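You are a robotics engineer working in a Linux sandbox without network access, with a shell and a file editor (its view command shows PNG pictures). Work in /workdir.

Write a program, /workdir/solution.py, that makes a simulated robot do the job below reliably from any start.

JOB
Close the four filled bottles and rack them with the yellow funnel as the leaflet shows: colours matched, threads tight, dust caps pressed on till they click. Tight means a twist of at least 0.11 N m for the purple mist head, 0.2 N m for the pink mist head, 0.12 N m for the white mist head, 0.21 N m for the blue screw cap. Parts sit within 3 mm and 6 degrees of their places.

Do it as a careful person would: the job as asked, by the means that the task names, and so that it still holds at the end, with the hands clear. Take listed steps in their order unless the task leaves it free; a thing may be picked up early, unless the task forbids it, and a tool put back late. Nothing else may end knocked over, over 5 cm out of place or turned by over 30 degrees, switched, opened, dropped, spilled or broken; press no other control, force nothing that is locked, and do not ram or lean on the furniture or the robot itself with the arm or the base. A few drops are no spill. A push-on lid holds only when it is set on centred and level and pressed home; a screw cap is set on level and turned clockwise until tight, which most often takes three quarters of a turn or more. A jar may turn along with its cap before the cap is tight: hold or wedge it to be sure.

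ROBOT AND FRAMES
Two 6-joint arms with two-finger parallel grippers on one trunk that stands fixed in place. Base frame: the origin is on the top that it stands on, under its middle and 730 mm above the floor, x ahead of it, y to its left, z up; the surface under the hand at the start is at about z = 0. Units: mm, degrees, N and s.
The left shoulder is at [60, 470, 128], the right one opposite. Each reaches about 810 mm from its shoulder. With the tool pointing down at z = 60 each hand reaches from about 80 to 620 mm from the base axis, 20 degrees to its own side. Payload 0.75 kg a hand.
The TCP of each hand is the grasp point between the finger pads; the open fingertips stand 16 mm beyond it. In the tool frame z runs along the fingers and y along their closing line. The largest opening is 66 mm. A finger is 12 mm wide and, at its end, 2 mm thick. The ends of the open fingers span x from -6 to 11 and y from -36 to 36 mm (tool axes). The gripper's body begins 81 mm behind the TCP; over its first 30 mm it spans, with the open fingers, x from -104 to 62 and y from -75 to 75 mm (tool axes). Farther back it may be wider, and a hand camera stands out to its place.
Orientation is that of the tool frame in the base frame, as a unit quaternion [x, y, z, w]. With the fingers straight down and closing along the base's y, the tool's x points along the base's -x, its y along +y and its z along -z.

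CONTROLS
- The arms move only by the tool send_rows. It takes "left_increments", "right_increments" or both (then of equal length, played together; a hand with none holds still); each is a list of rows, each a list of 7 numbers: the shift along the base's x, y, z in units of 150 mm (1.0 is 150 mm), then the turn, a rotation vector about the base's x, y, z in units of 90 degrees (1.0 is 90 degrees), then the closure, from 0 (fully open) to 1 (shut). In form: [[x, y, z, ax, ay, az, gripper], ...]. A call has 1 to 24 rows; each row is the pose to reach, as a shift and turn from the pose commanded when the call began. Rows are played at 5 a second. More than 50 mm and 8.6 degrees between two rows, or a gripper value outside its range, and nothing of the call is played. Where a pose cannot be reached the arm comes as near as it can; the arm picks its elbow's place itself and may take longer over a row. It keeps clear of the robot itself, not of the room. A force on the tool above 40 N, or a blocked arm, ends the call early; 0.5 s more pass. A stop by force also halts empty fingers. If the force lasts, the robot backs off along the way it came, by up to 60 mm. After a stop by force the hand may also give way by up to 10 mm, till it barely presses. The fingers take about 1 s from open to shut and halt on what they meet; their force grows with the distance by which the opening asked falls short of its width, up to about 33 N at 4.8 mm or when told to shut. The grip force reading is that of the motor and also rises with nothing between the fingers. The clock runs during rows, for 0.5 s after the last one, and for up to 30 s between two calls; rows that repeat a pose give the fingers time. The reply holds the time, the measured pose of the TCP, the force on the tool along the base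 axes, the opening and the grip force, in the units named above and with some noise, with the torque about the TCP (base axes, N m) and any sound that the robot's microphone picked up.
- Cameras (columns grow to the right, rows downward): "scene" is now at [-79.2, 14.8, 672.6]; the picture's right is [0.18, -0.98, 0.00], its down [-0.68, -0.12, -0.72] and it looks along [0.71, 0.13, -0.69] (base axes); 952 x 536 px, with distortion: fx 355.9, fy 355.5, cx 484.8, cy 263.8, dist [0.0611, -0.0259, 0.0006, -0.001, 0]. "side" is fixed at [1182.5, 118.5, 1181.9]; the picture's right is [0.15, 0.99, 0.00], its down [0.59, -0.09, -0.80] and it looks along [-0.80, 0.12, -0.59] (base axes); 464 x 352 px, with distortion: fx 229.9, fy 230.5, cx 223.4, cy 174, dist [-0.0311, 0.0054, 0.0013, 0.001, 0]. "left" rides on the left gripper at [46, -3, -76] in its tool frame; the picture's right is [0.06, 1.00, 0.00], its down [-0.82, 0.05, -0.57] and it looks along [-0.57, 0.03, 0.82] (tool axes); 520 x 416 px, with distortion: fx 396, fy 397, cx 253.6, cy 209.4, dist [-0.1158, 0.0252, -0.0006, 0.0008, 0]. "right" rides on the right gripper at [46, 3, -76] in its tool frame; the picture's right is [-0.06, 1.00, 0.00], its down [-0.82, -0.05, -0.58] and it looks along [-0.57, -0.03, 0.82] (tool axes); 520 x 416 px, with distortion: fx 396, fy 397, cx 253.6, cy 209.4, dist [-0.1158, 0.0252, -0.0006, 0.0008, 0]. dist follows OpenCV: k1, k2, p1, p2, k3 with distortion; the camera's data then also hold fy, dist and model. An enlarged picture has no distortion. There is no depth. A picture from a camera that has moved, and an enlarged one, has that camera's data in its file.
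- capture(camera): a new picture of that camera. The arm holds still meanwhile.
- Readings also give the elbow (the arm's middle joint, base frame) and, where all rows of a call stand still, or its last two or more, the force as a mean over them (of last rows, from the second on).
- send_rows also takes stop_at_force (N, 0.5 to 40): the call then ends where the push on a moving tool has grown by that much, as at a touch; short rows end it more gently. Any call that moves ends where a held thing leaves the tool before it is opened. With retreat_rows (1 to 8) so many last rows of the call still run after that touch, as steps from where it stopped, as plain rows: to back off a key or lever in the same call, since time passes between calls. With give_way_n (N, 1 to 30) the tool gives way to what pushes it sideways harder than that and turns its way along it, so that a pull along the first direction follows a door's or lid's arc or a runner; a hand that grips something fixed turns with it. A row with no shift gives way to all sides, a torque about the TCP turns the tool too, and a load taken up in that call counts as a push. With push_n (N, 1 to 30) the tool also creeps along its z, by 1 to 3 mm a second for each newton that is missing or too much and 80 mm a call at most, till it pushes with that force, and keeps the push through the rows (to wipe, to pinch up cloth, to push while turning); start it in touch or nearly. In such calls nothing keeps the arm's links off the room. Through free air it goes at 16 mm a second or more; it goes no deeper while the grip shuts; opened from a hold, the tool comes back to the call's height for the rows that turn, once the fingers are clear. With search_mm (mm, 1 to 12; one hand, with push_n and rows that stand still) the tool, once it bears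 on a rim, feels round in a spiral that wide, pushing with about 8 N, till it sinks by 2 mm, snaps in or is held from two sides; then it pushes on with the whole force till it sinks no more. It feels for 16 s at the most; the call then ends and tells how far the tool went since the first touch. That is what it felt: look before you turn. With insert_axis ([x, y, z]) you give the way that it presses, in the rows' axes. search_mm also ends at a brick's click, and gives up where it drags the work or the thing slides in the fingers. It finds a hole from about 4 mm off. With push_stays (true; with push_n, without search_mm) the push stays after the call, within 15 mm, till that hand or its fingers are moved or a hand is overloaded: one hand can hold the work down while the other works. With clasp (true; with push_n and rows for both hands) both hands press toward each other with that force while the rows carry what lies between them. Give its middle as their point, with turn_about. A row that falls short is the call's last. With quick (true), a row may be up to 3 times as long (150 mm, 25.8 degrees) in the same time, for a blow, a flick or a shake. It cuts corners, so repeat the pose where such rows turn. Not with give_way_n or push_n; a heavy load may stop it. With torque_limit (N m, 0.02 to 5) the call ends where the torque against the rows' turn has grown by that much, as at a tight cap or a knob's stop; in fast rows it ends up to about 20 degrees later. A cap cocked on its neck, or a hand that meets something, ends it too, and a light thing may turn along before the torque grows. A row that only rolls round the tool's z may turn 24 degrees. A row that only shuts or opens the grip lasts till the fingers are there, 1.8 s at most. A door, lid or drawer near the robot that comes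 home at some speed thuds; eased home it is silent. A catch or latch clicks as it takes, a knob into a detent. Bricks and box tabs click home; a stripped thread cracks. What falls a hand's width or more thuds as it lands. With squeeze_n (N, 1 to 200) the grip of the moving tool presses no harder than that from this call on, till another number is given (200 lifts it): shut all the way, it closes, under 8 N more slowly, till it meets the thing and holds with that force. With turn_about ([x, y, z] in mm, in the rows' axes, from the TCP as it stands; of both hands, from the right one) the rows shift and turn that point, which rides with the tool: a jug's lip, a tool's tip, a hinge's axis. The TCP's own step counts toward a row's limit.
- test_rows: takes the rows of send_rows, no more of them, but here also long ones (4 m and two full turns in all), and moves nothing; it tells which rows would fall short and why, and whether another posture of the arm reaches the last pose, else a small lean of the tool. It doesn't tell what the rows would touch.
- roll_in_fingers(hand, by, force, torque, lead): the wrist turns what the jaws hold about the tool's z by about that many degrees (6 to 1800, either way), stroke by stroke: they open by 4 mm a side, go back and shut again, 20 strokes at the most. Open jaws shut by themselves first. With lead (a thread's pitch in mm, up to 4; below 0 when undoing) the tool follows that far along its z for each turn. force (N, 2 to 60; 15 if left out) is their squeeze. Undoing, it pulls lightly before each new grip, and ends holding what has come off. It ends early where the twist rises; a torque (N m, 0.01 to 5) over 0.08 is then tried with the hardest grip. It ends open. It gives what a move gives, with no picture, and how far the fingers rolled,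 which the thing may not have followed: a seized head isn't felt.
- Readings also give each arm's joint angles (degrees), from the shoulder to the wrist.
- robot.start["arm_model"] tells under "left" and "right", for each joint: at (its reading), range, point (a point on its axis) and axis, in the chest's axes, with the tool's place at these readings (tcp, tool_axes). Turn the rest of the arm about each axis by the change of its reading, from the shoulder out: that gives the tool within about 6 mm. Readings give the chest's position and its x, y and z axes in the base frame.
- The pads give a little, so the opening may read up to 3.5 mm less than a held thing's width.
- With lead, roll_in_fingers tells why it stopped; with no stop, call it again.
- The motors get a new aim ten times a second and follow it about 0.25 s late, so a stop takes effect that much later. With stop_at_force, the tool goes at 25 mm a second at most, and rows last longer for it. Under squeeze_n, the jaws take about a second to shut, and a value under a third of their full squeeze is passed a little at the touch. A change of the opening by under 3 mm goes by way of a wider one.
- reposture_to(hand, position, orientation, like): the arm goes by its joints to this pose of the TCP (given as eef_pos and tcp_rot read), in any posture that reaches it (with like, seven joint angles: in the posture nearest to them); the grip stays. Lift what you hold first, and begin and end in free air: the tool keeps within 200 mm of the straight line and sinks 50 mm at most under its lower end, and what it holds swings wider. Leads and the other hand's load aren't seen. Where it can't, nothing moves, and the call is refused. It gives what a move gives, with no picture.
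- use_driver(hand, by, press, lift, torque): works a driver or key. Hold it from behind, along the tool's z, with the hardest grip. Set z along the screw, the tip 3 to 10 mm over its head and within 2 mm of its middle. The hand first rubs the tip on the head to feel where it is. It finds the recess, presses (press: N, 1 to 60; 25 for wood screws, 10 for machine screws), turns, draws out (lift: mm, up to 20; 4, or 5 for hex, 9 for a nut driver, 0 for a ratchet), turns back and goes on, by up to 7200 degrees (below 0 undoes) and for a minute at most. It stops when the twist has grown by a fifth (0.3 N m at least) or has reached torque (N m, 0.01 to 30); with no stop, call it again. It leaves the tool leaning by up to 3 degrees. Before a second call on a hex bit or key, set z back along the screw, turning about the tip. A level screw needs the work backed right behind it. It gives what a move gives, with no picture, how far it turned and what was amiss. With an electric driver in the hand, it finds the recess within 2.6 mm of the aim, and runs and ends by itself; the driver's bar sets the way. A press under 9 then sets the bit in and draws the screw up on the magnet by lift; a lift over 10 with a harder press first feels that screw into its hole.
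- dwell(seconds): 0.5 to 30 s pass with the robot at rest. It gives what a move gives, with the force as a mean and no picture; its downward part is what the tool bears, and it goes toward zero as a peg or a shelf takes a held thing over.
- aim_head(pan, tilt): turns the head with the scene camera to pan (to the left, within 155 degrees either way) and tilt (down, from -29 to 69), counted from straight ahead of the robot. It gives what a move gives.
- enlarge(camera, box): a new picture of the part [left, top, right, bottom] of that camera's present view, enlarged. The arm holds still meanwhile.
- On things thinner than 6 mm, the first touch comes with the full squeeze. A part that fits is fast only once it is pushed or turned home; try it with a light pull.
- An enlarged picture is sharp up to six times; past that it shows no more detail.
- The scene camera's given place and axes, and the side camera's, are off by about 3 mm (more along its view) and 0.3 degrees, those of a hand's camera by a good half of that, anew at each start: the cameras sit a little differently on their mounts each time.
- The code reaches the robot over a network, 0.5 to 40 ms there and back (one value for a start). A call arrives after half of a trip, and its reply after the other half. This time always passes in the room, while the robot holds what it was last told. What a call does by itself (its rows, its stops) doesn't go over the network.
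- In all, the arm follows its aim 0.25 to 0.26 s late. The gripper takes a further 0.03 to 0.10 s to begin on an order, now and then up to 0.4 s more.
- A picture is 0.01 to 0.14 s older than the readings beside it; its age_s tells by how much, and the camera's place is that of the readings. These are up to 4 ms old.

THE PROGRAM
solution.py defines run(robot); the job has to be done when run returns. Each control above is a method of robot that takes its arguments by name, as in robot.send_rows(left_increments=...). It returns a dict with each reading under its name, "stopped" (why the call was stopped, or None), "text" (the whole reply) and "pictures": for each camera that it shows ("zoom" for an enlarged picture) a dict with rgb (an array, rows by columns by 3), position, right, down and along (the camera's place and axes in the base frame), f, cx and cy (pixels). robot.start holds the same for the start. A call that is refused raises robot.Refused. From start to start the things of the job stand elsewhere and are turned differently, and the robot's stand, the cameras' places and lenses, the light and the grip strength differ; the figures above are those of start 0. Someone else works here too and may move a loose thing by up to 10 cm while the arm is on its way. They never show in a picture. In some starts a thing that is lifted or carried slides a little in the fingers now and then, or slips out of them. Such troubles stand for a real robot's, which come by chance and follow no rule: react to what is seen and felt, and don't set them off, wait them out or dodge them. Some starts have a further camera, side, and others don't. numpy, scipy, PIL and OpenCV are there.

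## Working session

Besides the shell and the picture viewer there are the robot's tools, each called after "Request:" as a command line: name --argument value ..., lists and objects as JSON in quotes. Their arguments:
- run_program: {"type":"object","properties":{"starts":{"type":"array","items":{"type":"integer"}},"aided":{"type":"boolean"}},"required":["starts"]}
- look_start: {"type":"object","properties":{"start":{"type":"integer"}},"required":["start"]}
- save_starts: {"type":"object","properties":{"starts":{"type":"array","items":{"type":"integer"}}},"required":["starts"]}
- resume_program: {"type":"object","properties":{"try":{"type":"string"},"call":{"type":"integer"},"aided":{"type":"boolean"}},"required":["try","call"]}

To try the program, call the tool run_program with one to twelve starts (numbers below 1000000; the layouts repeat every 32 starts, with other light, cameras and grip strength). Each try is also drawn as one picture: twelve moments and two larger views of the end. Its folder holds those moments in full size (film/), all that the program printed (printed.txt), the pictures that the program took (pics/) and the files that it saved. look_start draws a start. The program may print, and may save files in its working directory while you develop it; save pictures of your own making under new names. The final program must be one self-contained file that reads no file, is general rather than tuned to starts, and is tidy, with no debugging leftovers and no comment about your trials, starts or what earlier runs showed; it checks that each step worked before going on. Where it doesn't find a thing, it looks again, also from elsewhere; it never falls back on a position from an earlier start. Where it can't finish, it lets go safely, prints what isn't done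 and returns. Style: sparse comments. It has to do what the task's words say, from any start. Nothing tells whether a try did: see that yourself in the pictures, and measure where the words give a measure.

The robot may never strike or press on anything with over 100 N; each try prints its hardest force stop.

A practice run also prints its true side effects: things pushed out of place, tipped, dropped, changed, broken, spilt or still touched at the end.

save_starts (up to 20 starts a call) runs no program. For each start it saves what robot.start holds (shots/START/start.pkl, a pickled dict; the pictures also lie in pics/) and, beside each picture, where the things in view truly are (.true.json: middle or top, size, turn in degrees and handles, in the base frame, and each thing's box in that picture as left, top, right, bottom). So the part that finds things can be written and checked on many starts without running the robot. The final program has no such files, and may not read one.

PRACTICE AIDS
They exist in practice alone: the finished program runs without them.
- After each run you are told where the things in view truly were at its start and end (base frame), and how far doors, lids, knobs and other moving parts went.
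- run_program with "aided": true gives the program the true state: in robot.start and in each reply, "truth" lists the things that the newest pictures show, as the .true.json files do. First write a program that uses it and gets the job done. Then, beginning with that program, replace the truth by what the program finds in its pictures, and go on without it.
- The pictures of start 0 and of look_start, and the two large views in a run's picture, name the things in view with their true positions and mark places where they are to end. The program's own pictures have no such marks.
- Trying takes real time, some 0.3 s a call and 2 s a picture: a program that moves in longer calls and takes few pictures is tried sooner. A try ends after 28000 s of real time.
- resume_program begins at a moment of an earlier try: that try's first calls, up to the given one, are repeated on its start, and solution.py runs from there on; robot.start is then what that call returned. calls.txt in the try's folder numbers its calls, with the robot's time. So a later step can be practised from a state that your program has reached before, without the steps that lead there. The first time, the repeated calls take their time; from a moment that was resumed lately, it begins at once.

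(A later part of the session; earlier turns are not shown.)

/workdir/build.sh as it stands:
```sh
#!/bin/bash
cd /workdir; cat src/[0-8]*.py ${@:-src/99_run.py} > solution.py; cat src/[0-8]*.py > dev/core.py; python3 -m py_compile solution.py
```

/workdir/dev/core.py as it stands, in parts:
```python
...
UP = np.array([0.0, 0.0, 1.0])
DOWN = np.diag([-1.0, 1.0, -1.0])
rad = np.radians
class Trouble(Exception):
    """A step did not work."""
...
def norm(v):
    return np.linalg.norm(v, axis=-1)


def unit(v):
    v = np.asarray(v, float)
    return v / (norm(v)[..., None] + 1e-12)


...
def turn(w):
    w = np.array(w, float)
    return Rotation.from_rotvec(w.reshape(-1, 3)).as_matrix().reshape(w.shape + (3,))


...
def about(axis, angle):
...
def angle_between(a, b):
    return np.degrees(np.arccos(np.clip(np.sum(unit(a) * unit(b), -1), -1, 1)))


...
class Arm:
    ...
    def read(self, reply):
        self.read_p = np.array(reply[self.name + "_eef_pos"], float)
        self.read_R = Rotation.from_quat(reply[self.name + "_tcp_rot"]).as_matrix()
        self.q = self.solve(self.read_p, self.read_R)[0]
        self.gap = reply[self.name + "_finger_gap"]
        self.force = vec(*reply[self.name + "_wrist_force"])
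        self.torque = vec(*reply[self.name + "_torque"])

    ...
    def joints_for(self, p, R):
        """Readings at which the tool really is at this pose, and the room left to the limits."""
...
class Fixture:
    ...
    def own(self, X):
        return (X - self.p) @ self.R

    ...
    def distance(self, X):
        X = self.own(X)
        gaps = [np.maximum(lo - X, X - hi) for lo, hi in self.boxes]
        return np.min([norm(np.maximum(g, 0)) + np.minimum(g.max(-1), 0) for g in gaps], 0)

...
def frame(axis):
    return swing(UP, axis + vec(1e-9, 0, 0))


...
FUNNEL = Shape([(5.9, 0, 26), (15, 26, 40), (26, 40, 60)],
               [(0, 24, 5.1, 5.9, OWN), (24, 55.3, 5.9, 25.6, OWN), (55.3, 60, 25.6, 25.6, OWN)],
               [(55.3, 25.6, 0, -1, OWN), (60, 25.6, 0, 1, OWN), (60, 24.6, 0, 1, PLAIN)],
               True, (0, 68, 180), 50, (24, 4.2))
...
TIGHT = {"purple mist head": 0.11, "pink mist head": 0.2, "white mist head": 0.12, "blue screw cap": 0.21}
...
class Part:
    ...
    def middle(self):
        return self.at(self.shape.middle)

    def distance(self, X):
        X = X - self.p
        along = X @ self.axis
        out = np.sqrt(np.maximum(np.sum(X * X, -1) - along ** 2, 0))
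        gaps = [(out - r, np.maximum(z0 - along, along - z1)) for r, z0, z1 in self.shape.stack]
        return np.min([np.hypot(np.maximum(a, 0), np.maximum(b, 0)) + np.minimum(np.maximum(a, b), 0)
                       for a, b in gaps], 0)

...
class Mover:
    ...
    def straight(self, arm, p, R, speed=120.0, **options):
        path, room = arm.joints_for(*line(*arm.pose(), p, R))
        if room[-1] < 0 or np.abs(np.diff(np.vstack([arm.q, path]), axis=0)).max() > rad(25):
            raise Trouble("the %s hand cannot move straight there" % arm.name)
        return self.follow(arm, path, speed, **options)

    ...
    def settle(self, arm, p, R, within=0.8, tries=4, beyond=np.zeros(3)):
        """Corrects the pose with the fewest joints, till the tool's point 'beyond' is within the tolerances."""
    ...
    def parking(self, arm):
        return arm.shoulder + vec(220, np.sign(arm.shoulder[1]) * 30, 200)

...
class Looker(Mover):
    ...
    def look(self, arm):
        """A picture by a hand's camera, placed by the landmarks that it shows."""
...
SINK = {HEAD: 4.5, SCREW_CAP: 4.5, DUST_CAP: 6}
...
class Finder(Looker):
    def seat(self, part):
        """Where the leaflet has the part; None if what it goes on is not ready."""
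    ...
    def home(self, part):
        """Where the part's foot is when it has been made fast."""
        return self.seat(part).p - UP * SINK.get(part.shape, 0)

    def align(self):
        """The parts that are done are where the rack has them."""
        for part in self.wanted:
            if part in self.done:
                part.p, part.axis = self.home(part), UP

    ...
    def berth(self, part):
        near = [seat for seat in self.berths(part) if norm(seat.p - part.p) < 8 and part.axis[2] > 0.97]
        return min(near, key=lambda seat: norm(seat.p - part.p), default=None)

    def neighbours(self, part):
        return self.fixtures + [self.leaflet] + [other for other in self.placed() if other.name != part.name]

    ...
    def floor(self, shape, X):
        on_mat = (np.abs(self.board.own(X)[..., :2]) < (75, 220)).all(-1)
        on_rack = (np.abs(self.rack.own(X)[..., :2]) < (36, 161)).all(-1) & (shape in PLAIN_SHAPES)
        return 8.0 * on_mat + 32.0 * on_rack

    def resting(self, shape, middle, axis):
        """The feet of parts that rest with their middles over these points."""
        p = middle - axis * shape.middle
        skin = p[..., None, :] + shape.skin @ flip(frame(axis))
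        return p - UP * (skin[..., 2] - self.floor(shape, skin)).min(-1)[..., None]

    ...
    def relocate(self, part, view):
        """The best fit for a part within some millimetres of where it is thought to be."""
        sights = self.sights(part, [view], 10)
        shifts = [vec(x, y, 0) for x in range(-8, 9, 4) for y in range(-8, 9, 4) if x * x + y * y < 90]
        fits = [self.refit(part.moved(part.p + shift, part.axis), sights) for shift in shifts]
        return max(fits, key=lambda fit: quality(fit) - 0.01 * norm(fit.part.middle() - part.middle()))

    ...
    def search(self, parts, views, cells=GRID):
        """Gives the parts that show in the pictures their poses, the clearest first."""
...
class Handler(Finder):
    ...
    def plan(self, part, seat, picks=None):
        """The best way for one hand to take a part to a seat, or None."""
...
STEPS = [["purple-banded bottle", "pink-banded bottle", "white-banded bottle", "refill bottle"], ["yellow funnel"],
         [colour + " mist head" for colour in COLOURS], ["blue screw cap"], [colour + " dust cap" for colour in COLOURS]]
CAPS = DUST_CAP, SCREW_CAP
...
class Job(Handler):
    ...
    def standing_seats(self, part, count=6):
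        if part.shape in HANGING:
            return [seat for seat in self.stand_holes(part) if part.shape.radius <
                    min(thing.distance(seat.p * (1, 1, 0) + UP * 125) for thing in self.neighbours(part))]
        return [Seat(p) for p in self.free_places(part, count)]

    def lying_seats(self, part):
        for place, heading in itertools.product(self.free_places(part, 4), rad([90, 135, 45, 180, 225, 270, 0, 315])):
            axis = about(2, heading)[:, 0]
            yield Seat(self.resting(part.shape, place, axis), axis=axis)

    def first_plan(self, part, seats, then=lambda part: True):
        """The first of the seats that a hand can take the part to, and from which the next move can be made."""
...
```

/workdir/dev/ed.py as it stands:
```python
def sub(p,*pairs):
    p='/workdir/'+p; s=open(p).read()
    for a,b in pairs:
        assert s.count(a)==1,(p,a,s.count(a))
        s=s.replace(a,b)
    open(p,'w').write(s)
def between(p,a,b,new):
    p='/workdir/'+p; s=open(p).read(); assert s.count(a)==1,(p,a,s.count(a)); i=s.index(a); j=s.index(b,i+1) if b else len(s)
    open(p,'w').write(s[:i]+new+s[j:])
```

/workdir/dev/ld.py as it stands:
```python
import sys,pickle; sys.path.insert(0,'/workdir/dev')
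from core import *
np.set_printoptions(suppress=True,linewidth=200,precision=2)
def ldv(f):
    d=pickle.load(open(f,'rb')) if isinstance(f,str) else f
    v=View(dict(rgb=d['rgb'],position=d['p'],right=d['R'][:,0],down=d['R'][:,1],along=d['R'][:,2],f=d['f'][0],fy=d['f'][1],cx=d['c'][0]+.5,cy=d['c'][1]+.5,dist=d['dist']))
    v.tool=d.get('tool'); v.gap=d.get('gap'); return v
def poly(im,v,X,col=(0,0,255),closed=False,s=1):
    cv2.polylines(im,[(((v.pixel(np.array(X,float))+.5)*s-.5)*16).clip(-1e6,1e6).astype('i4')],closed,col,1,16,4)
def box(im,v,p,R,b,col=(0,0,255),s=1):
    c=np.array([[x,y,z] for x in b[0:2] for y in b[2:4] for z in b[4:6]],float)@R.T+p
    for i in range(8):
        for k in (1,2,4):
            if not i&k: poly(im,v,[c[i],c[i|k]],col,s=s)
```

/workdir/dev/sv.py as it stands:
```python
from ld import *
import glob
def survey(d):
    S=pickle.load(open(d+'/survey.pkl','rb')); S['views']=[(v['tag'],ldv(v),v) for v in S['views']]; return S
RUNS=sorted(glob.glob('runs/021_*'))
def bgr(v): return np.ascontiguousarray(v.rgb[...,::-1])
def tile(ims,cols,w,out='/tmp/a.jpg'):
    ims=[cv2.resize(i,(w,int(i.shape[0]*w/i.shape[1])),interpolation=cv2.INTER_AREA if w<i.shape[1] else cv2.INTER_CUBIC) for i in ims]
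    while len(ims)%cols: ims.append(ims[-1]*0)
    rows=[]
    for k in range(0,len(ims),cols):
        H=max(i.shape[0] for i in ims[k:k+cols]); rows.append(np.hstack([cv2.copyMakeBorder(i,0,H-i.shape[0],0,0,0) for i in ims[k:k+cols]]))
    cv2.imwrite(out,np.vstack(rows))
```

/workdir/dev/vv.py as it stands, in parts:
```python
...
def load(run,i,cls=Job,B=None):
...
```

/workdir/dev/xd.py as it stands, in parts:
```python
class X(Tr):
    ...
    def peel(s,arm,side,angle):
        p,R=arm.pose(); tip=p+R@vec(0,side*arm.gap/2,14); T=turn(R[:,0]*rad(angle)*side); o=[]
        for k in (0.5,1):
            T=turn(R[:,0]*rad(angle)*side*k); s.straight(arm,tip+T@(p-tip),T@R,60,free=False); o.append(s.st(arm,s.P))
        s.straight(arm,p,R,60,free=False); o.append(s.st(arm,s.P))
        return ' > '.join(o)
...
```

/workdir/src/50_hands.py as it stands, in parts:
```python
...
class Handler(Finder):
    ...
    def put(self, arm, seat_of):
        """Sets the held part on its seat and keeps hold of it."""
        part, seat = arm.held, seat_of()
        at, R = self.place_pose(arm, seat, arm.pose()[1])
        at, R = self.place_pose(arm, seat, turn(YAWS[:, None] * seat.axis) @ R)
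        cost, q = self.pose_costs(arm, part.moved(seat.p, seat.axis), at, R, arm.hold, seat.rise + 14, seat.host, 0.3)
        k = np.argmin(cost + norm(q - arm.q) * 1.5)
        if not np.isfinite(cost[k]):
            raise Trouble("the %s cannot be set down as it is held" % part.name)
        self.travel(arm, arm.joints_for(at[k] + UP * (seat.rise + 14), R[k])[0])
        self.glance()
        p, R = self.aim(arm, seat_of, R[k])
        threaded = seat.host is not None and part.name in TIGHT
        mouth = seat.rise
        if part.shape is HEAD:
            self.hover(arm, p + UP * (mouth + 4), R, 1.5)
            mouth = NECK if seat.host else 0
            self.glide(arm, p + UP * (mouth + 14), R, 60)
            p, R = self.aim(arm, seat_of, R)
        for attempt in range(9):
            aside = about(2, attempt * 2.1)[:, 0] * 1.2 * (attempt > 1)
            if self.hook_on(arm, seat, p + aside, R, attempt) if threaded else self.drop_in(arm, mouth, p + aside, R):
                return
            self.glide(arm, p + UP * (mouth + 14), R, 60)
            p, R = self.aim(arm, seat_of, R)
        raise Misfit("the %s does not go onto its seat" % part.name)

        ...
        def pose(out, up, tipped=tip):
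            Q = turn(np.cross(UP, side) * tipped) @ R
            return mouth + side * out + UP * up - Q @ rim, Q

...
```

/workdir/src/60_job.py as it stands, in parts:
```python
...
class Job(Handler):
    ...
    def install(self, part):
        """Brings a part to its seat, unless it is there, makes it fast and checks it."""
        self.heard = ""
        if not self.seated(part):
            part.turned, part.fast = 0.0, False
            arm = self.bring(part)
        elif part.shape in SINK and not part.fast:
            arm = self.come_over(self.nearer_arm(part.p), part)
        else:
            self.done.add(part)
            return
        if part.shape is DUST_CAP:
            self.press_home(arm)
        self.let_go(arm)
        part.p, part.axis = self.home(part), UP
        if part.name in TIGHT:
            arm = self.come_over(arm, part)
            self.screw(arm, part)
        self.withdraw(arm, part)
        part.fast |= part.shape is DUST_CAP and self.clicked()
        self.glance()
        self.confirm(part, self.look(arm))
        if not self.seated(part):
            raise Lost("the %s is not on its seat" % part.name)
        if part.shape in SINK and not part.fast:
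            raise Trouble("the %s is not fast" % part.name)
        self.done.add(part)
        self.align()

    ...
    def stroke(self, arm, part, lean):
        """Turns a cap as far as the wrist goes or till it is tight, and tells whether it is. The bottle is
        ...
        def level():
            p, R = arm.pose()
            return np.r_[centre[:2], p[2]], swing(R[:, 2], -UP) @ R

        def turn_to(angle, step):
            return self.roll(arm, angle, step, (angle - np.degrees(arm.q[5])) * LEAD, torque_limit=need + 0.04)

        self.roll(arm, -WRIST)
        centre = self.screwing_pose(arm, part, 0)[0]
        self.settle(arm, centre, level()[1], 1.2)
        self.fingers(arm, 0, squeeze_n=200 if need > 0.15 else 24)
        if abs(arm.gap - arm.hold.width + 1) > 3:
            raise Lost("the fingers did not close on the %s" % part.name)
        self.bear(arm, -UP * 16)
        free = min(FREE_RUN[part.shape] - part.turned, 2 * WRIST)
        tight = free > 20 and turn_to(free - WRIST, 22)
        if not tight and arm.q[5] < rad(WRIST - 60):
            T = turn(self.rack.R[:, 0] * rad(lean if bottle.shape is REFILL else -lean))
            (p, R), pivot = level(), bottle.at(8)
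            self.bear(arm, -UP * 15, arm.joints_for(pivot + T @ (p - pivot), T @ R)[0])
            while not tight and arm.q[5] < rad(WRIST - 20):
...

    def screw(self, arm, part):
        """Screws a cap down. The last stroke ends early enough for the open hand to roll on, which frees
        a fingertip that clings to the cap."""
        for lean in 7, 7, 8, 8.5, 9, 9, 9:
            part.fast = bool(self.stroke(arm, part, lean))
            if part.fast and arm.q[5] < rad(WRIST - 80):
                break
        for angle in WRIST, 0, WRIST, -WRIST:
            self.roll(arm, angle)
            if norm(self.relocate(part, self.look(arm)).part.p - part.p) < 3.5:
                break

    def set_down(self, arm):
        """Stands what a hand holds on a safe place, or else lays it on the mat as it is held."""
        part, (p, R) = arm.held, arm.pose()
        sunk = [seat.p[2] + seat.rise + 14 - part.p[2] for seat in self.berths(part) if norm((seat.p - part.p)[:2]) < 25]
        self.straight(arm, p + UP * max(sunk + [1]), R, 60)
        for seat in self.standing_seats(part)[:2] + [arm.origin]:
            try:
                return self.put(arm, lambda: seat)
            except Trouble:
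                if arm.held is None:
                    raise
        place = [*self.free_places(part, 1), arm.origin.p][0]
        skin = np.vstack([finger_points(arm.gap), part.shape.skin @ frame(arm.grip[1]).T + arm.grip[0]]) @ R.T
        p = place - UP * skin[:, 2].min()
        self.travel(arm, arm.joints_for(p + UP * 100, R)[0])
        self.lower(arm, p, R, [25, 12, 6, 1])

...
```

```bash
cd /workdir; for r in runs/02[6789]_*; do grep -A 12 "PICK refill" $r/out.txt | awk -v r=${r:5} '/PICK/&&n++{exit} /PICK/{printf "%s %s %s %s low %s |",r,$10,$11,$12,$14} /shut gap/{printf " gap %s",$4} /grip v/{printf " %s %s%s%s",$4,$(NF-3),$(NF-2),$(NF-1)} /lower/{printf " L"} END{print ""}'; done; ./py dev/vv.py 2 029:195:13,14,16,17
```

```text
026_start131 1.0] left tilt low low | gap 53.3 0.34*0.66 e[-1-12] 0.13*0.66 e[-110] L
026_start134 1.0] left tilt low low | gap 52.9 0.12*0.72 e[-0-2-1] 0.14*0.78 e[-0-02] L 0.15*0.85 e[-0-02] L 0.14*0.83 e[-1-14] L 0.14*0.81 e[-0-23] L 0.14*0.54 e[0-21]





026_start150 1.0] right tilt low low | gap 53.1 0.44*0.69 e[01-0] 0.53*0.74 e[1-0-1] L


027_start111 1.0] right tilt low low | gap 53.1 0.30*0.84 e[-001] 0.39*0.76 e[-000] L L
027_start129 1.0] right tilt low low | gap 53.4 0.24*0.51 e[0-11] 0.42*0.50 e[1-02] L L
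027_start135 1.0] right tilt low low | gap 51.7 0.29*0.83 e[-000] 0.18*0.78 e[000] L L
027_start136 1.0] left tilt low low | gap 52.2 0.48*0.69 e[101] 0.31*0.56 e[-000] L L
027_start137 1.0] left tilt low low | gap 52.1 0.13*0.78 e[000] 0.23*0.78 e[101] L L
027_start138 1.0] left tilt low low | gap 52.5 0.47*0.64 e[-0-0-1] 0.43*0.64 e[-011] L L
027_start151 1.0] left tilt low low | gap 53.1 0.50*0.61 e[12-1] 0.33*0.46 e[0-10] L L
027_start155 1.0] left tilt low low | gap 53.5 0.32*0.70 e[-110] 0.32*0.74 e[-1-0-1] L L
027_start76 1.0] left tilt low low | gap 53.1 0.10*0.64 e[10-0] 0.33*0.64 e[1-00] L L
027_start95 1.0] right tilt low low | gap 52.1 0.40*0.92 e[-0-12] 0.47*0.80 e[0-02] L L
028_start161 1.0] left tilt low low | gap 51.6 0.14*0.77 e[1-0-0] 0.14*0.69 e[1-21] L L
028_start164 1.0] left tilt low low | gap 53.0 0.13*0.75 e[1-20] 0.23*0.69 e[-0-10] L L
028_start165 1.0] right tilt low low | gap 52.7 0.17*0.77 e[-0-0-0] 0.30*0.66 e[00-1] L L
028_start166 1.0] left tilt low low | gap 52.5 0.12*0.88 e[-231] 0.14*0.67 e[0-02] L L
028_start171 1.0] right tilt low low |
028_start174 1.0] right tilt low low | gap 51.6 0.19*0.80 e[010] 0.23*0.83 e[-100] L L
028_start178 1.0] right tilt low low | gap 52.8 0.45*0.46 e[0-1-1] 0.38*0.52 e[1-0-1] L L
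028_start179 1.0] right tilt low low | gap 53.5 0.18*0.80 e[-0-01] 0.22*0.66 e[102] L L
028_start182 1.0] left tilt low low | gap 51.5 0.12*0.62 e[1-1-1] 0.13*0.78 e[10-1] L 0.13*0.82 e[1-0-1] L 0.13*0.72 e[10-1] L 0.13*0.76 e[1-0-1] L L
028_start186 1.0] right tilt low low | gap 53.3 0.35*0.62 e[-0-10] 0.63*0.68 e[261] L L

029_start194 1.0] right tilt low low | gap 52.8 0.12*0.60 e[0-10] 0.23*0.65 e[-00-0] L L
029_start195 1.0] left tilt low low | gap 51.4 0.08*0.58 e[-1-11] 0.05*0.55 e[-3-01] L 0.03*0.53 e[-300] L 0.03*0.58 e[-301] L 0.03*0.63 e[-312] L 0.04*0.64 e[-201]

029_start207 1.0] left tilt low low | gap 52.9 0.24*0.62 e[0-01] 0.31*0.55 e[-0-1-1] L L
```

View /tmp/a.jpg

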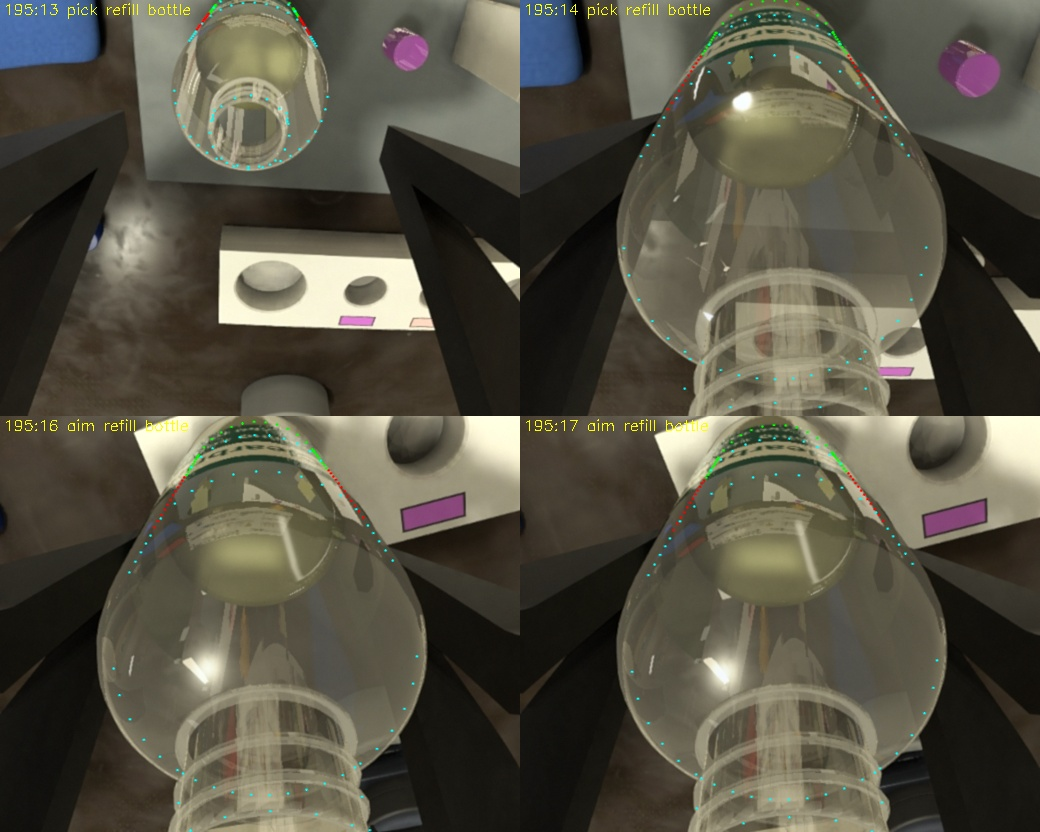

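```bash
cd /workdir; cat dev/vv.py; ./py dev/vv.py 1 029:195:15
```

```text
from ld import *
import glob,time,os
from sv import tile,bgr
def rd(run): return run if '/' in run else sorted(glob.glob('runs/%s_start%s'%tuple(run.split(':'))))[-1]
_st={}
def load(run,i,cls=Job,B=None):
    run=rd(run); d=pickle.load(open(run+'/v/%03d.pkl'%i,'rb'))
    if run not in _st: _st[run]=pickle.load(open(run+'/log.pkl','rb'))[0]
    class Fake: start=_st[run]
    B=B or cls(Fake())
    for f,p in zip((B.rack,B.board,B.leaflet),d['poses']): f.place(p)
    for n,(p,a,m) in d['parts'].items(): P=B.parts[n]; P.p,P.axis,P.merit=p,a,m
    B.done={B.parts[n] for n in d['done']}
    for a,x in zip(B.arms,d['arms']):
        a.q,a.gap,a.errors,a.mount_p,a.mount_R,a.grip=(x[k] for k in('q','gap','errors','mount_p','mount_R','grip')); a.hold=x['hold'] and Hold(*x['hold'][:len(Hold._fields)]); a.held=x['held'] and B.parts[x['held']]
    d['rgb']=cv2.imdecode(d['png'],1); v=ldv(d); v.blocked=np.unpackbits(d['blocked'])[:v.blocked.size].reshape(v.blocked.shape).astype('f4')
    B.casts=dict(d['casts']); B.balance(v,d['camera']); v.d=d; v.tag=d['tag']; v.arm=[a for a in B.arms if a.name==d['camera']][0] if d['camera']!='scene' else None
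    return B,v
def truth(v,n):
    t=v.d['truth'].get(n); return t and (vec(*t['centre'])+v.d['off'],t['tilt'])
def draw(im,v,part,u0=0,s=1,r=10):
    X,m,wt,pa=part.shape.contour(part.p,part.axis,v.p)
    for x,k,q in zip((v.pixel(X)-u0)*s,wt,pa):
        if k>.1 and np.abs(x).max()<5000: cv2.circle(im,(int(x[0]*16),int(x[1]*16)),r,[(255,255,0),(0,0,255),(0,255,0)][q],-1,16,4)
def show(B,v,names=(),label='',gain=1):
    im=np.clip(bgr(v)*float(gain),0,255).astype('u1')
    for P in B.placed():
        if P.name in names or names=='all': draw(im,v,P)
    cv2.putText(im,label,(3,14),0,.5,(0,255,255),1); return im
def crop(v,part,w=240,on=True,half=None,label=''):
    c=part.at(part.shape.height/2 if part.shape is not HEAD else 88); u=v.pixel(c); h=(half or max(part.shape.radius*1.7,part.shape.height*.6*(part.shape is not HEAD),24))*v.scale(c); s=w/2/h
    im=cv2.warpAffine(bgr(v),np.array([[s,0,w/2-u[0]*s],[0,s,w/2-u[1]*s]]),(w,w),flags=cv2.INTER_CUBIC)
    if on: draw(im,v,part,u-h,s,12)
    cv2.putText(im,label,(3,12),0,.42,(0,255,255),1); return im
if __name__=='__main__':
    ims=[]
    for a in sys.argv[2:]:
        r,s,ids=a.split(':')
        for i in ids.split(','):
            B,v=load(r+':'+s,int(i)); n=v.tag.split(' ',1)[-1]; ims.append(show(B,v,[n],'%s:%s %s'%(s,i,v.tag)))
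    c=int(sys.argv[1]); tile(ims,c,min(520,1500//c))
```

View /tmp/a.jpg

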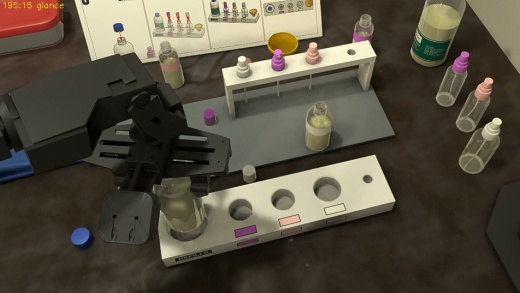

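```bash
cd /workdir; for r in 026_start134 028_start182; do grep -A 22 "PICK refill" runs/$r/out.txt | cut -c1-140 | head -24; done; echo; for r in runs/02[6789]_*; do awk -v r=${r:5} '/PICK/{name=$3" "$4; n=0} /grip v/{g=$(NF-3)" "$(NF-2)" "$(NF-1)" "$NF} /lower from/&&name~/banded/{ if ($10+0>17.9) print r,name,g,$0}' $r/out.txt; done | cut -c1-170
```

```text
157|412 PICK refill bottle [493 -13 0] [0.0 0.0 1.0] left tilt -30 low 66.0 skew 0 cost 21 w1711
162|430   fit v50 0.11*0.65 moved [-0.9 1.1 -0.1] e[-0 1 0] t0/0
169|453   shut gap 52.9 F[-5 5 -0]
171|456   grip v51 0.12*0.72 gap 52.9 dmid [-1.0 -0.8 1.3] daxis 0.4 e[-0 -2 -1] t0/0
175|464   grip v53 0.14*0.78 gap 52.9 dmid [0.2 0.7 -1.5] daxis 0.8 e[-0 -0 2] t1/0
182|483   lower from [0.4 -0.2 27.0] to [-2.7 -6.8 17.1] F [2 -8 10]
184|486   grip v54 0.15*0.85 gap 52.0 dmid [-0.6 0.0 -0.9] daxis 0.2 e[-0 -0 2] t1/3
189|498   lower from [-0.2 -0.5 27.7] to [-3.0 -5.4 18.8] F [-2 -3 7]
191|501   grip v55 0.14*0.83 gap 51.7 dmid [-1.2 0.3 -0.8] daxis 1.2 e[-1 -1 4] t2/7
198|518   lower from [1.3 -1.2 27.2] to [-2.7 -5.3 19.1] F [-1 -7 8]
200|521   grip v56 0.14*0.81 gap 51.6 dmid [-0.4 0.1 -0.1] daxis 0.3 e[-0 -2 3] t1/5
207|538   lower from [0.6 0.3 27.2] to [-6.5 -8.1 18.9] F [-4 -2 11]
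209|541   grip v57 0.14*0.54 gap 51.6 dmid [1.2 -0.1 -0.1] daxis 0.0 e[0 -2 1] t1/12
216|558   lower from [-0.7 -0.5 28.0] to [-3.4 -6.6 19.7] F [-4 -2 6]
218|561   grip v58 0.13*0.70 ALT(0.51) gap 51.6 dmid [3.2 -0.1 -4.2] daxis 20.9 e[-1 -4 2] t21/16
225|578   lower from [-1.6 2.1 24.9] to [-0.5 -3.1 22.1] F [-2 8 16]
227|581   grip v59 0.15*0.60 gap 51.6 dmid [-1.4 -1.0 -1.3] daxis 0.3 e[-2 -3 3] t1/1
234|598   lower from [0.4 1.0 26.6] to [-4.3 -4.4 21.5] F [-6 8 13]
236|601   grip v60 0.15*0.77 gap 51.7 dmid [1.2 0.1 -0.1] daxis 0.5 e[-2 -2 2] t1/3
243|618   lower from [0.6 -0.6 27.7] to [-4.0 -5.2 18.8] F [-6 -1 9]
245|621   grip v61 0.15*0.51 gap 51.7 dmid [-0.7 0.0 -1.5] daxis 0.9 e[-2 -3 2] t1/6
245|621 RECOVER the refill bottle does not go onto its seat
250|630   v63 weak landmark fit 15/22 0.39
--
106|182 PICK refill bottle [335 -94 9] [0.0 0.0 1.0] left tilt -20 low 66.0 skew 0 cost 21 w429
110|194   fit v30 0.06*0.65 moved [-0.1 0.4 0.1] e[-0 0 1] t0/0
117|206   shut gap 51.5 F[0 0 -0]
119|209   grip v31 0.12*0.62 gap 51.5 dmid [-1.0 0.7 1.5] daxis 0.3 e[1 -1 -1] t0/0
123|213   grip v33 0.13*0.78 gap 51.5 dmid [0.3 0.0 -0.1] daxis 0.4 e[1 0 -1] t1/0
130|222   lower from [-0.6 -0.3 27.3] to [-0.2 -1.7 20.9] F [3 -7 2]
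132|224   grip v34 0.13*0.82 gap 51.5 dmid [-0.2 0.0 0.2] daxis 0.2 e[1 -0 -1] t0/0
139|234   lower from [-0.3 0.7 28.2] to [2.4 -2.0 19.2] F [-1 2 1]
141|235   grip v35 0.13*0.72 gap 51.5 dmid [0.0 -0.1 0.1] daxis 0.1 e[1 0 -1] t1/1
145|241   lower from [0.4 -0.3 27.8] to [0.3 0.1 18.5] F [1 -4 1]
147|243   grip v36 0.13*0.76 gap 51.5 dmid [0.3 0.0 0.0] daxis 0.6 e[1 -0 -1] t1/1
150|248   lower from [0.1 -0.1 27.6] to [0.2 0.1 13.6] F [1 -2 -3]
151|250   lower from [0.2 0.1 13.6] to [-0.2 -0.1 -1.0] F [-1 8 -4]
156|254   fit v38 0.40*0.76 moved [-0.5 0.4 -0.2] e[-0 -0 -0] t0/0
156|254 DONE refill bottle [-0 1 0] t0 y155
156|254 PICK purple-banded bottle [495 -273 1] [0.0 0.0 1.0] right tilt 10 low 32.0 skew 0 cost 23 w600
161|266   fit v40 0.03*0.68 moved [-0.1 0.2 0.0] e[-1 0 1] t0/0
166|275   shut gap 30.6 F[4 1 -0]
168|277   grip v41 0.67*0.80 gap 30.6 dmid [-0.4 -0.3 0.5] daxis 0.2 e[-0 -1 0] t0/0
173|284   grip v43 0.22*0.79 gap 30.6 dmid [-0.4 -0.1 1.0] daxis 0.1 e[0 -1 0] t0/0
180|294   lower from [0.1 0.8 27.0] to [0.0 -1.0 14.3] F [1 2 -3]
181|295   lower from [0.0 -1.0 14.3] to [0.4 -1.0 0.0] F [-1 -1 -2]
185|298   fit v45 0.06*0.75 moved [-0.2 -0.8 0.0] e[-1 -0 0] t0/0

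027_start137 purple-banded bottle e[1 -0 1] t0/1 45|100   lower from [0.0 -0.6 26.9] to [1.3 -1.4 20.2] F [2 -2 4]
027_start137 white-banded bottle e[-1 -2 1] t0/1 112|203   lower from [0.0 -0.1 28.1] to [2.1 1.2 20.8] F [-4 -5 11]
027_start137 white-banded bottle e[1 -1 1] t1/3 120|216   lower from [0.3 0.3 27.4] to [2.2 1.8 20.7] F [-0 -4 8]
027_start138 purple-banded bottle e[-0 1 2] t1/1 101|202   lower from [-0.4 -0.4 27.4] to [-0.3 -1.0 21.9] F [-1 8 -2]
027_start76 purple-banded bottle e[-0 -0 0] t0/0 138|267   lower from [0.4 -0.1 27.3] to [-0.1 -1.0 19.0] F [-2 5 2]
027_start76 white-banded bottle e[-1 -0 31] t1/0 185|340   lower from [-0.1 0.7 31.8] to [1.4 -1.1 31.3] F [-2 -2 12]
027_start76 white-banded bottle e[0 0 -0] t1/0 237|418   lower from [-0.2 -0.4 28.1] to [0.1 -0.7 19.8] F [2 -8 2]
028_start161 pink-banded bottle e[1 -1 -1] t0/1 124|223   lower from [0.2 -1.5 33.1] to [1.0 -1.6 22.6] F [-0 2 -0]
028_start171 white-banded bottle e[-0 -0 0] t0/1 105|195   lower from [0.5 -1.6 33.5] to [0.3 -0.6 18.5] F [3 -8 1]
028_start171 white-banded bottle e[0 -0 0] t1/2 114|207   lower from [-0.2 -0.8 37.9] to [0.7 -2.1 19.9] F [-1 5 0]
028_start171 white-banded bottle e[0 -1 1] t2/3 119|214   lower from [-0.4 0.0 28.4] to [1.3 -2.8 20.9] F [1 -3 4]
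028_start171 white-banded bottle e[0 -0 0] t1/4 128|226   lower from [0.4 -0.2 29.7] to [0.0 -1.1 21.0] F [-4 9 -3]
028_start179 white-banded bottle e[-0 -1 -1] t1/0 143|268   lower from [0.5 0.7 33.9] to [1.4 1.6 29.7] F [1 1 8]
028_start186 white-banded bottle e[1 0 0] t0/0 92|170   lower from [-0.1 -0.1 27.6] to [0.6 0.2 18.9] F [-3 -8 12]
029_start208 pink-banded bottle e[-0 -0 -0] t0/0 45|93   lower from [1.1 1.6 29.1] to [0.6 1.4 18.6] F [-2 -4 10]
029_start212 pink-banded bottle e[3 0 -0] t1/0 47|94   lower from [1.0 0.9 26.1] to [0.5 -1.6 23.9] F [-2 13 -3]
```

```bash
cd /workdir; cat > /tmp/s.py <<'EOF'
import re,glob,numpy as np
F=[];C=[]
for f in sorted(glob.glob('runs/029_*/out.txt')):
    L=open(f).read().split('\n')
    for i,l in enumerate(L):
        m=re.search(r'CYCLE (\w+) (\w+) seen \[(.*?)\] \[(.*?)\]',l)
        if m:
            q=re.search(r'fit v\d+ ([\d.]+)\*([\d.]+)',L[i-1])
            v=np.array((m[3]+' '+m[4]).split()+[q[1],q[2]],float); (C if m[2]=='CLING' else F).append(v)
            if m[2]=='free' and abs(v[3])>4: print(f[5:17],l[:100],q[0])
F=np.array(F);C=np.array(C)
for n,X in ('free',F),('cling',C):
    print(n,len(X),'d',np.percentile(np.hypot(X[:,0],X[:,1]),[0,5,50,90,95,99,100]).round(1),'d2y',np.percentile(abs(X[:,3]),[0,5,50,90,95,99,100]).round(1),'q',np.percentile(X[:,5]*(1+X[:,4]),[0,5,50]).round(2))
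EOF
./py /tmp/s.py; grep -h "stroke\|TIGHT\|STOP" runs/029_*/out.txt | grep -v "roll.*z.*STOP" | head -20
```

```text
029_start194 445|580 CYCLE blue free seen [0.2 -2.4] [-0.9 -5.9] [2 -3 -0] t0 y159 F[-1 1 1] fit v63 0.71*0.98
029_start194 635|798 CYCLE blue free seen [-0.8 2.7] [3.6 -4.7] [4 -5 -0] t0 y-52 F[-0 -1 -1] fit v83 0.73*0.78
029_start194 672|847 CYCLE blue free seen [-5.0 -4.8] [-4.4 -6.6] [6 -7 -0] t0 y-127 F[-4 9 -3] fit v87 0.48*0.88
029_start194 682|861 CYCLE blue free seen [-4.6 -3.6] [-2.7 -4.6] [6 -6 -0] t0 y174 F[1 -4 2] fit v88 0.55*0.76
029_start194 701|884 CYCLE blue free seen [-3.2 -6.1] [-2.4 -6.2] [6 -7 -0] t0 y102 F[-0 1 -0] fit v90 0.43*0.87
029_start207 131|221 CYCLE blue free seen [0.8 -0.2] [1.6 -4.8] [-1 0 -1] t0 y-34 F[1 -5 3] fit v30 0.76*0.72
029_start207 189|287 CYCLE blue free seen [-3.4 -5.3] [-2.5 -5.3] [0 -7 -1] t0 y133 F[-3 5 -3] fit v36 0.71*0.95
029_start207 213|316 CYCLE blue free seen [-3.2 -8.0] [-3.6 -8.6] [1 -9 -1] t1 y75 F[0 1 -2] fit v39 0.60*0.90
029_start207 252|365 CYCLE blue free seen [-4.9 -1.4] [-6.0 -7.9] [0 -6 -1] t0 y-87 F[-2 8 -4] fit v44 0.54*0.96
029_start207 318|443 CYCLE blue free seen [-5.3 -3.6] [-5.0 -4.7] [-1 -7 -1] t0 y143 F[-2 8 -3] fit v52 0.69*0.95
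029_start207 368|502 CYCLE blue free seen [0.3 -7.2] [4.2 -5.8] [0 -7 -1] t0 y-37 F[-2 4 -3] fit v57 0.67*0.73
029_start207 401|547 CYCLE blue free seen [0.2 -5.6] [0.3 -7.5] [-1 -6 -1] t0 y-157 F[1 -3 1] fit v61 0.63*0.77
029_start207 459|616 CYCLE blue free seen [0.2 -4.1] [1.9 -4.8] [-1 -5 -1] t0 y82 F[-0 2 -1] fit v67 0.75*0.70
029_start207 484|646 CYCLE blue free seen [1.2 -3.6] [1.9 -4.5] [-1 -5 -1] t0 y85 F[0 -3 2] fit v70 0.70*0.72
029_start207 598|787 CYCLE blue free seen [0.1 -3.3] [-2.2 -4.3] [-1 -6 -1] t0 y-97 F[-1 3 -3] fit v82 0.71*0.80
029_start207 618|811 CYCLE blue free seen [-1.1 -3.2] [-0.8 -4.9] [-1 -6 -1] t0 y-153 F[-2 7 -4] fit v84 0.77*0.67
free 466 d [0.  0.3 1.1 2.9 4.1 6.6 8.6] d2y [0.  0.1 0.8 2.4 3.3 6.  8.6] q [0.87 1.04 1.25]
cling 17 d [ 5.7  6.   8.7 12.6 13.5 14.3 14.5] d2y [ 5.5  6.5  8.   9.   9.8 12.1 12.7] q [0.41 0.49 1.07]
80|155   stroke 329  [-0 -1 0] t0 y16 [0 -1 3] t0 y-26
91|172   stroke 554 TIGHT [-0 -0 0] t0 y9 [0 0 1] t0 y116
93|174   stroke 329  [-0 0 0] t0 y-21 [-0 0 1] t0 y21
106|191   stroke 447 TIGHT [-1 0 0] t0 y-23 [-1 0 -0] t0 y-97
186|292   stroke 329  [-1 -1 0] t0 y83 [-0 -1 0] t0 y-54
199|310   stroke 444 TIGHT [-1 1 0] t0 y85 [-0 1 -1] t0 y-170
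85|157   stroke 329  [0 0 0] t0 y-63 [0 1 2] t0 y-29
96|174   stroke 551 TIGHT [0 0 0] t0 y-73 [0 1 0] t0 y117
98|180   stroke 330  [-1 -1 0] t0 y-27 [-1 -1 0] t0 y-68
110|197   stroke 451 TIGHT [-1 -1 0] t0 y-36 [-1 -1 -1] t0 y173
85|154   stroke 330  [0 0 0] t0 y121 [0 0 2] t0 y-31
94|168   stroke 548 TIGHT [0 0 0] t0 y112 [0 0 0] t0 y116
80|143   stroke 329  [1 0 0] t0 y-141 [1 0 3] t0 y-29
92|162   stroke 572 TIGHT [0 0 0] t0 y-162 [0 0 1] t0 y100
105|182   stroke 329  [-1 -1 0] t0 y24 [-1 -2 2] t0 y-7
119|202   stroke 548 TIGHT [-1 0 0] t0 y14 [-1 -1 0] t0 y131
```

```bash
cd /workdir
cat > /tmp/ed1.py <<'EOF'
from ed import *
between('src/60_job.py','    def screw(self, arm, part):','    def set_down(self, arm):','''    def peel(self, arm, part):
        """A fingertip can cling to a cap and draw it aside; tipping the open hand about that tip frees it."""
        p, R = arm.pose()
        for angle in 12, 20, -15:
            aside = (self.relocate(part, self.look(arm)).part.p - arm.pose()[0]) @ R[:, 1]
            if abs(aside) < 4:
                return
            tip = p + R @ (0, np.sign(aside) * arm.gap / 2, 14)
            T = turn(R[:, 0] * np.sign(aside) * rad(angle))
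            tipped = tip + T @ (p - tip), T @ R
            if arm.joints_for(*tipped)[1] > 0:
                self.straight(arm, *tipped, 60, free=False)
                self.straight(arm, p, R, 60, free=False)

    def screw(self, arm, part):
        for lean in 7, 7, 8, 8.5, 9, 9, 9:
            part.fast = bool(self.stroke(arm, part, lean))
            self.peel(arm, part)
            if part.fast:
                return

''')
sub('src/60_job.py',('''        self.settle(arm, centre, level()[1], 1.2)
''','''        self.settle(arm, centre, level()[1], 1.2)
        if norm(arm.pose()[0] - centre) > 6:
            raise Trouble("the fingers did not get round the %s" % part.name)
'''))
sub('src/50_hands.py',('''        for attempt in range(9):
            aside = about(2, attempt * 2.1)[:, 0] * 1.2 * (attempt > 1)
''','''        swung = unit(np.cross(UP, R[:, 1])) * (not part.shape.opaque)
        for attempt, farther in enumerate((0, 0, 2.5, -2.5, 0, 4, -4, 0, 0)):
            aside = swung * farther + about(2, attempt * 2.1)[:, 0] * 1.2 * (attempt > 1)
'''))
EOF
cat dev/ed.py; ./py /tmp/ed1.py; sed -n '/def peel/,/def set_down/p' src/60_job.py
```

```text
def sub(p,*pairs):
    p='/workdir/'+p; s=open(p).read()
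    for a,b in pairs:
        assert s.count(a)==1,(p,a,s.count(a))
        s=s.replace(a,b)
    open(p,'w').write(s)
def between(p,a,b,new):
    p='/workdir/'+p; s=open(p).read(); assert s.count(a)==1,(p,a,s.count(a)); i=s.index(a); j=s.index(b,i+1) if b else len(s)
    open(p,'w').write(s[:i]+new+s[j:])
    def peel(self, arm, part):
        """A fingertip can cling to a cap and draw it aside; tipping the open hand about that tip frees it."""
        p, R = arm.pose()
        for angle in 12, 20, -15:
            aside = (self.relocate(part, self.look(arm)).part.p - arm.pose()[0]) @ R[:, 1]
            if abs(aside) < 4:
                return
            tip = p + R @ (0, np.sign(aside) * arm.gap / 2, 14)
            T = turn(R[:, 0] * np.sign(aside) * rad(angle))
            tipped = tip + T @ (p - tip), T @ R
            if arm.joints_for(*tipped)[1] > 0:
                self.straight(arm, *tipped, 60, free=False)
                self.straight(arm, p, R, 60, free=False)

    def screw(self, arm, part):
        for lean in 7, 7, 8, 8.5, 9, 9, 9:
            part.fast = bool(self.stroke(arm, part, lean))
            self.peel(arm, part)
            if part.fast:
                return

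    def set_down(self, arm):
```

```bash
cd /workdir; cat > /tmp/ed1.py <<'EOF'
from ed import *
sub('src/60_job.py',('''        part.p, part.axis = self.home(part), UP
        if part.name in TIGHT:
''','''        part.p, part.axis = self.home(part), UP
        if part.shape in SINK:
            self.peel(arm, part)
        if part.name in TIGHT:
'''))
EOF
./py /tmp/ed1.py; ./build.sh; cat dev/mv.py; ./py dev/mv.py; cat dev/dry.py
```

```text
import pickle,glob,numpy as np
for run in sorted(glob.glob('runs/02[2-9]_*')+glob.glob('runs/03*_*')):
    try: st,log,ex=pickle.load(open(run+'/log.pkl','rb'))
    except Exception: continue
    last={};tips={}
    for i,(n,kw,r) in enumerate(log):
        hands=[np.array(r[h+'_eef_pos']) for h in('left','right') if h+'_eef_pos' in r]
        gaps=[r[h+'_finger_gap'] for h in('left','right') if h+'_eef_pos' in r]
        for t in r.get('truth',[]):
            c=np.array(t['centre']); k=t['name']
            if k in last and hands:
                c0,t0,h0,j=last[k]
                if np.linalg.norm(c-c0)>12 and min(np.linalg.norm(c0-h) for h in h0)>85 and 'button' not in k and 'tube' not in k: print(run[5:],i+1,'(%d)'%j,k,c0,'->',c,'d%.0f'%np.linalg.norm((c-c0)[:2]),'tilt',t0,t.get('tilt'),'hand before %.0f after %.0f'%(min(np.linalg.norm(c0-h) for h in h0),min(np.linalg.norm(c0-h) for h in hands)))
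            if hands: last[k]=c,t.get('tilt'),hands,i+1
023_start12 26 (25) purple dust cap [ 333. -337.   10.] -> [ 386. -413.   10.] d93 tilt 89 90 hand before 156 after 74
024_start64 291 (289) yellow funnel [ 214. -230.   40.] -> [ 249. -228.   40.] d35 tilt 0 0 hand before 161 after 262
024_start64 291 (289) purple-banded bottle [214. -40.  54.] -> [238. -38.  54.] d24 tilt 0 0 hand before 95 after 259
024_start64 291 (289) white-banded bottle [ 214. -168.   55.] -> [ 245. -166.   55.] d31 tilt 0 0 hand before 103 after 239
024_start64 291 (289) refill bottle [214.  35.  78.] -> [234.  37.  78.] d20 tilt 0 0 hand before 142 after 286
024_start64 291 (289) bottle rack [210. -90.  16.] -> [237. -88.  16.] d27 tilt 0 0 hand before 114 after 271
024_start64 300 (299) pink mist head [ 445. -240.   54.] -> [ 444. -210.   10.] d30 tilt 148 90 hand before 133 after 162
024_start75 451 (448) refill bottle [285. -15.  45.] -> [347. -72.  35.] d84 tilt 109 90 hand before 166 after 208
024_start75 451 (448) blue screw cap [329.  28.  24.] -> [382. -17.  35.] d70 tilt 109 90 hand before 211 after 249
024_start75 494 (493) purple-banded bottle [213. -90.  54.] -> [197. -90.  54.] d16 tilt 0 0 hand before 212 after 200
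024_start75 494 (493) purple mist head [213. -90.  69.] -> [197. -90.  69.] d16 tilt 0 0 hand before 211 after 201
024_start75 524 (491) bottle rack [ 210. -140.   16.] -> [ 194. -140.   16.] d16 tilt 0 0 hand before 225 after 191
024_start78 467 (465) yellow funnel [ 214. -229.   40.] -> [ 250. -217.   40.] d38 tilt 0 0 hand before 112 after 281
024_start78 467 (465) purple-banded bottle [214. -40.  54.] -> [239. -28.  54.] d28 tilt 0 0 hand before 151 after 243
024_start78 467 (465) pink-banded bottle [ 214. -102.   54.] -> [242. -90.  54.] d30 tilt 0 0 hand before 104 after 237
024_start78 467 (465) refill bottle [214.  34.  78.] -> [236.  47.  78.] d26 tilt 0 0 hand before 210 after 256
024_start78 467 (465) purple mist head [214. -40.  69.] -> [239. -28.  69.] d28 tilt 0 0 hand before 144 after 234
024_start78 467 (465) pink mist head [ 214. -102.   69.] -> [242. -90.  69.] d30 tilt 0 0 hand before 93 after 229
024_start78 467 (465) bottle rack [210. -90.  16.] -> [238. -78.  16.] d30 tilt 0 0 hand before 142 after 265
024_start78 471 (467) white-banded bottle [ 476. -111.   20.] -> [497. -97.  19.] d25 tilt 92 91 hand before 193 after 179
024_start78 471 (417) pink dust cap [ 454. -157.   11.] -> [ 532. -121.   12.] d86 tilt 0 8 hand before 202 after 190
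024_start78 473 (472) white mist head [545. -65.  50.] -> [512. -26.  10.] d51 tilt 154 90 hand before 159 after 159
027_start136 371 (370) blue screw cap [ 465. -366.    8.] -> [ 479. -427.    8.] d63 tilt 0 0 hand before 130 after 59
027_start76 55 (52) purple dust cap [ 321. -269.   18.] -> [ 325. -188.   18.] d81 tilt 90 90 hand before 156 after 56
028_start164 138 (137) yellow funnel [ 476. -172.   30.] -> [531. -86.  16.] d102 tilt 0 69 hand before 279 after 78
028_start165 446 (445) pink dust cap [ 319. -260.   19.] -> [ 399. -252.   19.] d80 tilt 0 2 hand before 198 after 57
028_start165 449 (446) pink dust cap [ 399. -252.   19.] -> [ 411. -251.   19.] d12 tilt 2 0 hand before 97 after 130
from vv import *
class Dry(Job):
    def send(s,arm,commands,**o):
        c=np.array(commands); P,R=arm.chain(np.vstack([arm.command,c]))[:2]
        step=norm(np.diff(P,axis=0)).max(); ang=np.degrees(norm(turn_of(R[1:]@flip(R[:-1])))).max()
        arm.command=c[-1]; arm.q=c[-1]+arm.give(c[-1])[1]
        if arm.held: s.carry_along(arm)
        print('  send',len(c),'step %.1f ang %.1f'%(step,ang),np.round(arm.pose()[0],1),arm.held and np.round(arm.held.at(arm.held.shape.stack[-1][1]*0+72*(arm.held.shape is HEAD)),1))
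def get(run,i):
    B,v=load(run,i,Dry); a=v.arm; a.force=a.torque=np.zeros(3); a.sense_command(); B.carry_along(a); return B,v,a
if __name__=='__main__':
    import re
    L=open(rd('026:134')+'/out.txt').read()
    for n in 'white mist head','blue screw cap':
        i=[int(x) for x in re.findall(r'grip v(\d+)',L.split('PICK '+n)[1])][2]
        B,v,a=get('026:134',i); seat=B.seat(a.held); p,R=B.place_pose(a,seat,a.pose()[1]); print(n,a.name,seat.p)
        for w in 0,1: print(B.hook_on(a,seat,p,R,w))
    B,v,a=get('026:134',53); seat=B.seat(a.held); p,R=B.place_pose(a,seat,a.pose()[1])
    B.lower=lambda *k: 30; print(B.drop_in(a,24,p,R))
```

```bash
cd /workdir; cat > dev/mc.py <<'EOF'
from vv import *
import re
g=np.random.default_rng(int(sys.argv[1])); N=int(sys.argv[2])
runs=sorted(glob.glob('runs/02[789]_*'))
def state(run):
    L=open(run+'/out.txt').read(); i=int(re.search(r'fit v(\d+)',L)[1])
    B,v=load(run,i-2)
    for a in B.arms: a.q=a.joints_for(B.parking(a),DOWN)[0]; a.held=None; a.gap=66
    return B
def way(B,P,depth=0):
    if P.shape in CAPS and angle_between(P.axis,UP)>50:
        w=B.first_plan(P,B.standing_seats(P)) or B.first_plan(P,B.lying_seats(P),lambda c:B.first_plan(c,B.standing_seats(c,2)))
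        return w and 'standup '+fmt(w[0])
    pl=B.plan(P,B.seat(P))
    if pl: return 'direct '+fmt(pl)
    w=B.first_plan(P,B.standing_seats(P),lambda m:B.plan(m,B.seat(P)))
    return w and 'aside '+fmt(w[0])
fmt=lambda pl:'%s t%.0f low%.0f lift%d sk%d c%.0f'%(pl.arm.name,np.degrees(pl.tilt),pl.hold.low,pl.hold.lift,pl.hold.skew,pl.cost)
order=sum(STEPS,[])
for n in range(N):
    run=runs[g.integers(len(runs))]; B=state(run)
    names=[x for x in order if 'mist' not in x and B.parts[x].p is not None and not B.berth(B.parts[x])]
    name=names[g.integers(len(names))]; P=B.parts[name]
    lying=P.shape in CAPS and angle_between(P.axis,UP)>50
    if not lying:
        for x in order[:order.index(name)]: B.done.add(B.parts[x]); B.align()
    p0=P.p.copy()
    if P.shape is FUNNEL and g.random()<.6:
        ax=(about(2,g.uniform(0,7))@about(1,rad(68)))[:,2]; P.p,P.axis=B.resting(FUNNEL,P.middle()*(1,1,0),ax),ax; p0=P.p.copy()
    for k in range(50):
        d=about(2,g.uniform(0,7))[:,0]*g.uniform(60,100)
        skin=P.shape.skin@frame(P.axis).T
        X=p0+d*np.linspace(.3,1,8)[:,None,None]+skin+UP*1.5
        if min(t.distance(X).min() for t in B.neighbours(P)+B.furniture)>1 and min(t.distance(X[-1]+UP*10).min() for t in B.neighbours(P))>5 and B.floor(P.shape,p0+d)==B.floor(P.shape,p0): break
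    else: continue
    P.p=p0+d; t=time.time(); w=way(B,P)
    print('OK  ' if w else 'FAIL',run[5:],name,np.round(P.p),np.round(P.axis,2),'board',np.round(B.board.own(P.p)[:2]),w,'%.0fs'%(time.time()-t),flush=True)
EOF
cat py; (PYTHONPATH=dev OMP_NUM_THREADS=1 timeout 550 python3 dev/mc.py 1 200 > /tmp/mc1.txt 2>&1 &  PYTHONPATH=dev OMP_NUM_THREADS=1 timeout 550 python3 dev/mc.py 2 200 > /tmp/mc2.txt 2>&1; wait); cat /tmp/mc[12].txt | grep -c OK; cat /tmp/mc[12].txt | grep -v "^OK" | cut -c1-160
```

```text
#!/bin/bash
cd /workdir; PYTHONPATH=/workdir/dev:$PYTHONPATH OMP_NUM_THREADS=1 OPENBLAS_NUM_THREADS=1 exec timeout ${T:-280} python3 "$@"
0
Traceback (most recent call last):
  File "/workdir/dev/mc.py", line 1, in <module>
    from vv import *
  File "/workdir/dev/vv.py", line 1, in <module>
    from ld import *
  File "/workdir/dev/ld.py", line 2, in <module>
    from core import *
  File "/workdir/dev/core.py", line 5, in <module>
    import cv2
ModuleNotFoundError: No module named 'cv2'
Traceback (most recent call last):
  File "/workdir/dev/mc.py", line 1, in <module>
    from vv import *
  File "/workdir/dev/vv.py", line 1, in <module>
    from ld import *
  File "/workdir/dev/ld.py", line 2, in <module>
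    from core import *
  File "/workdir/dev/core.py", line 5, in <module>
    import cv2
ModuleNotFoundError: No module named 'cv2'
```

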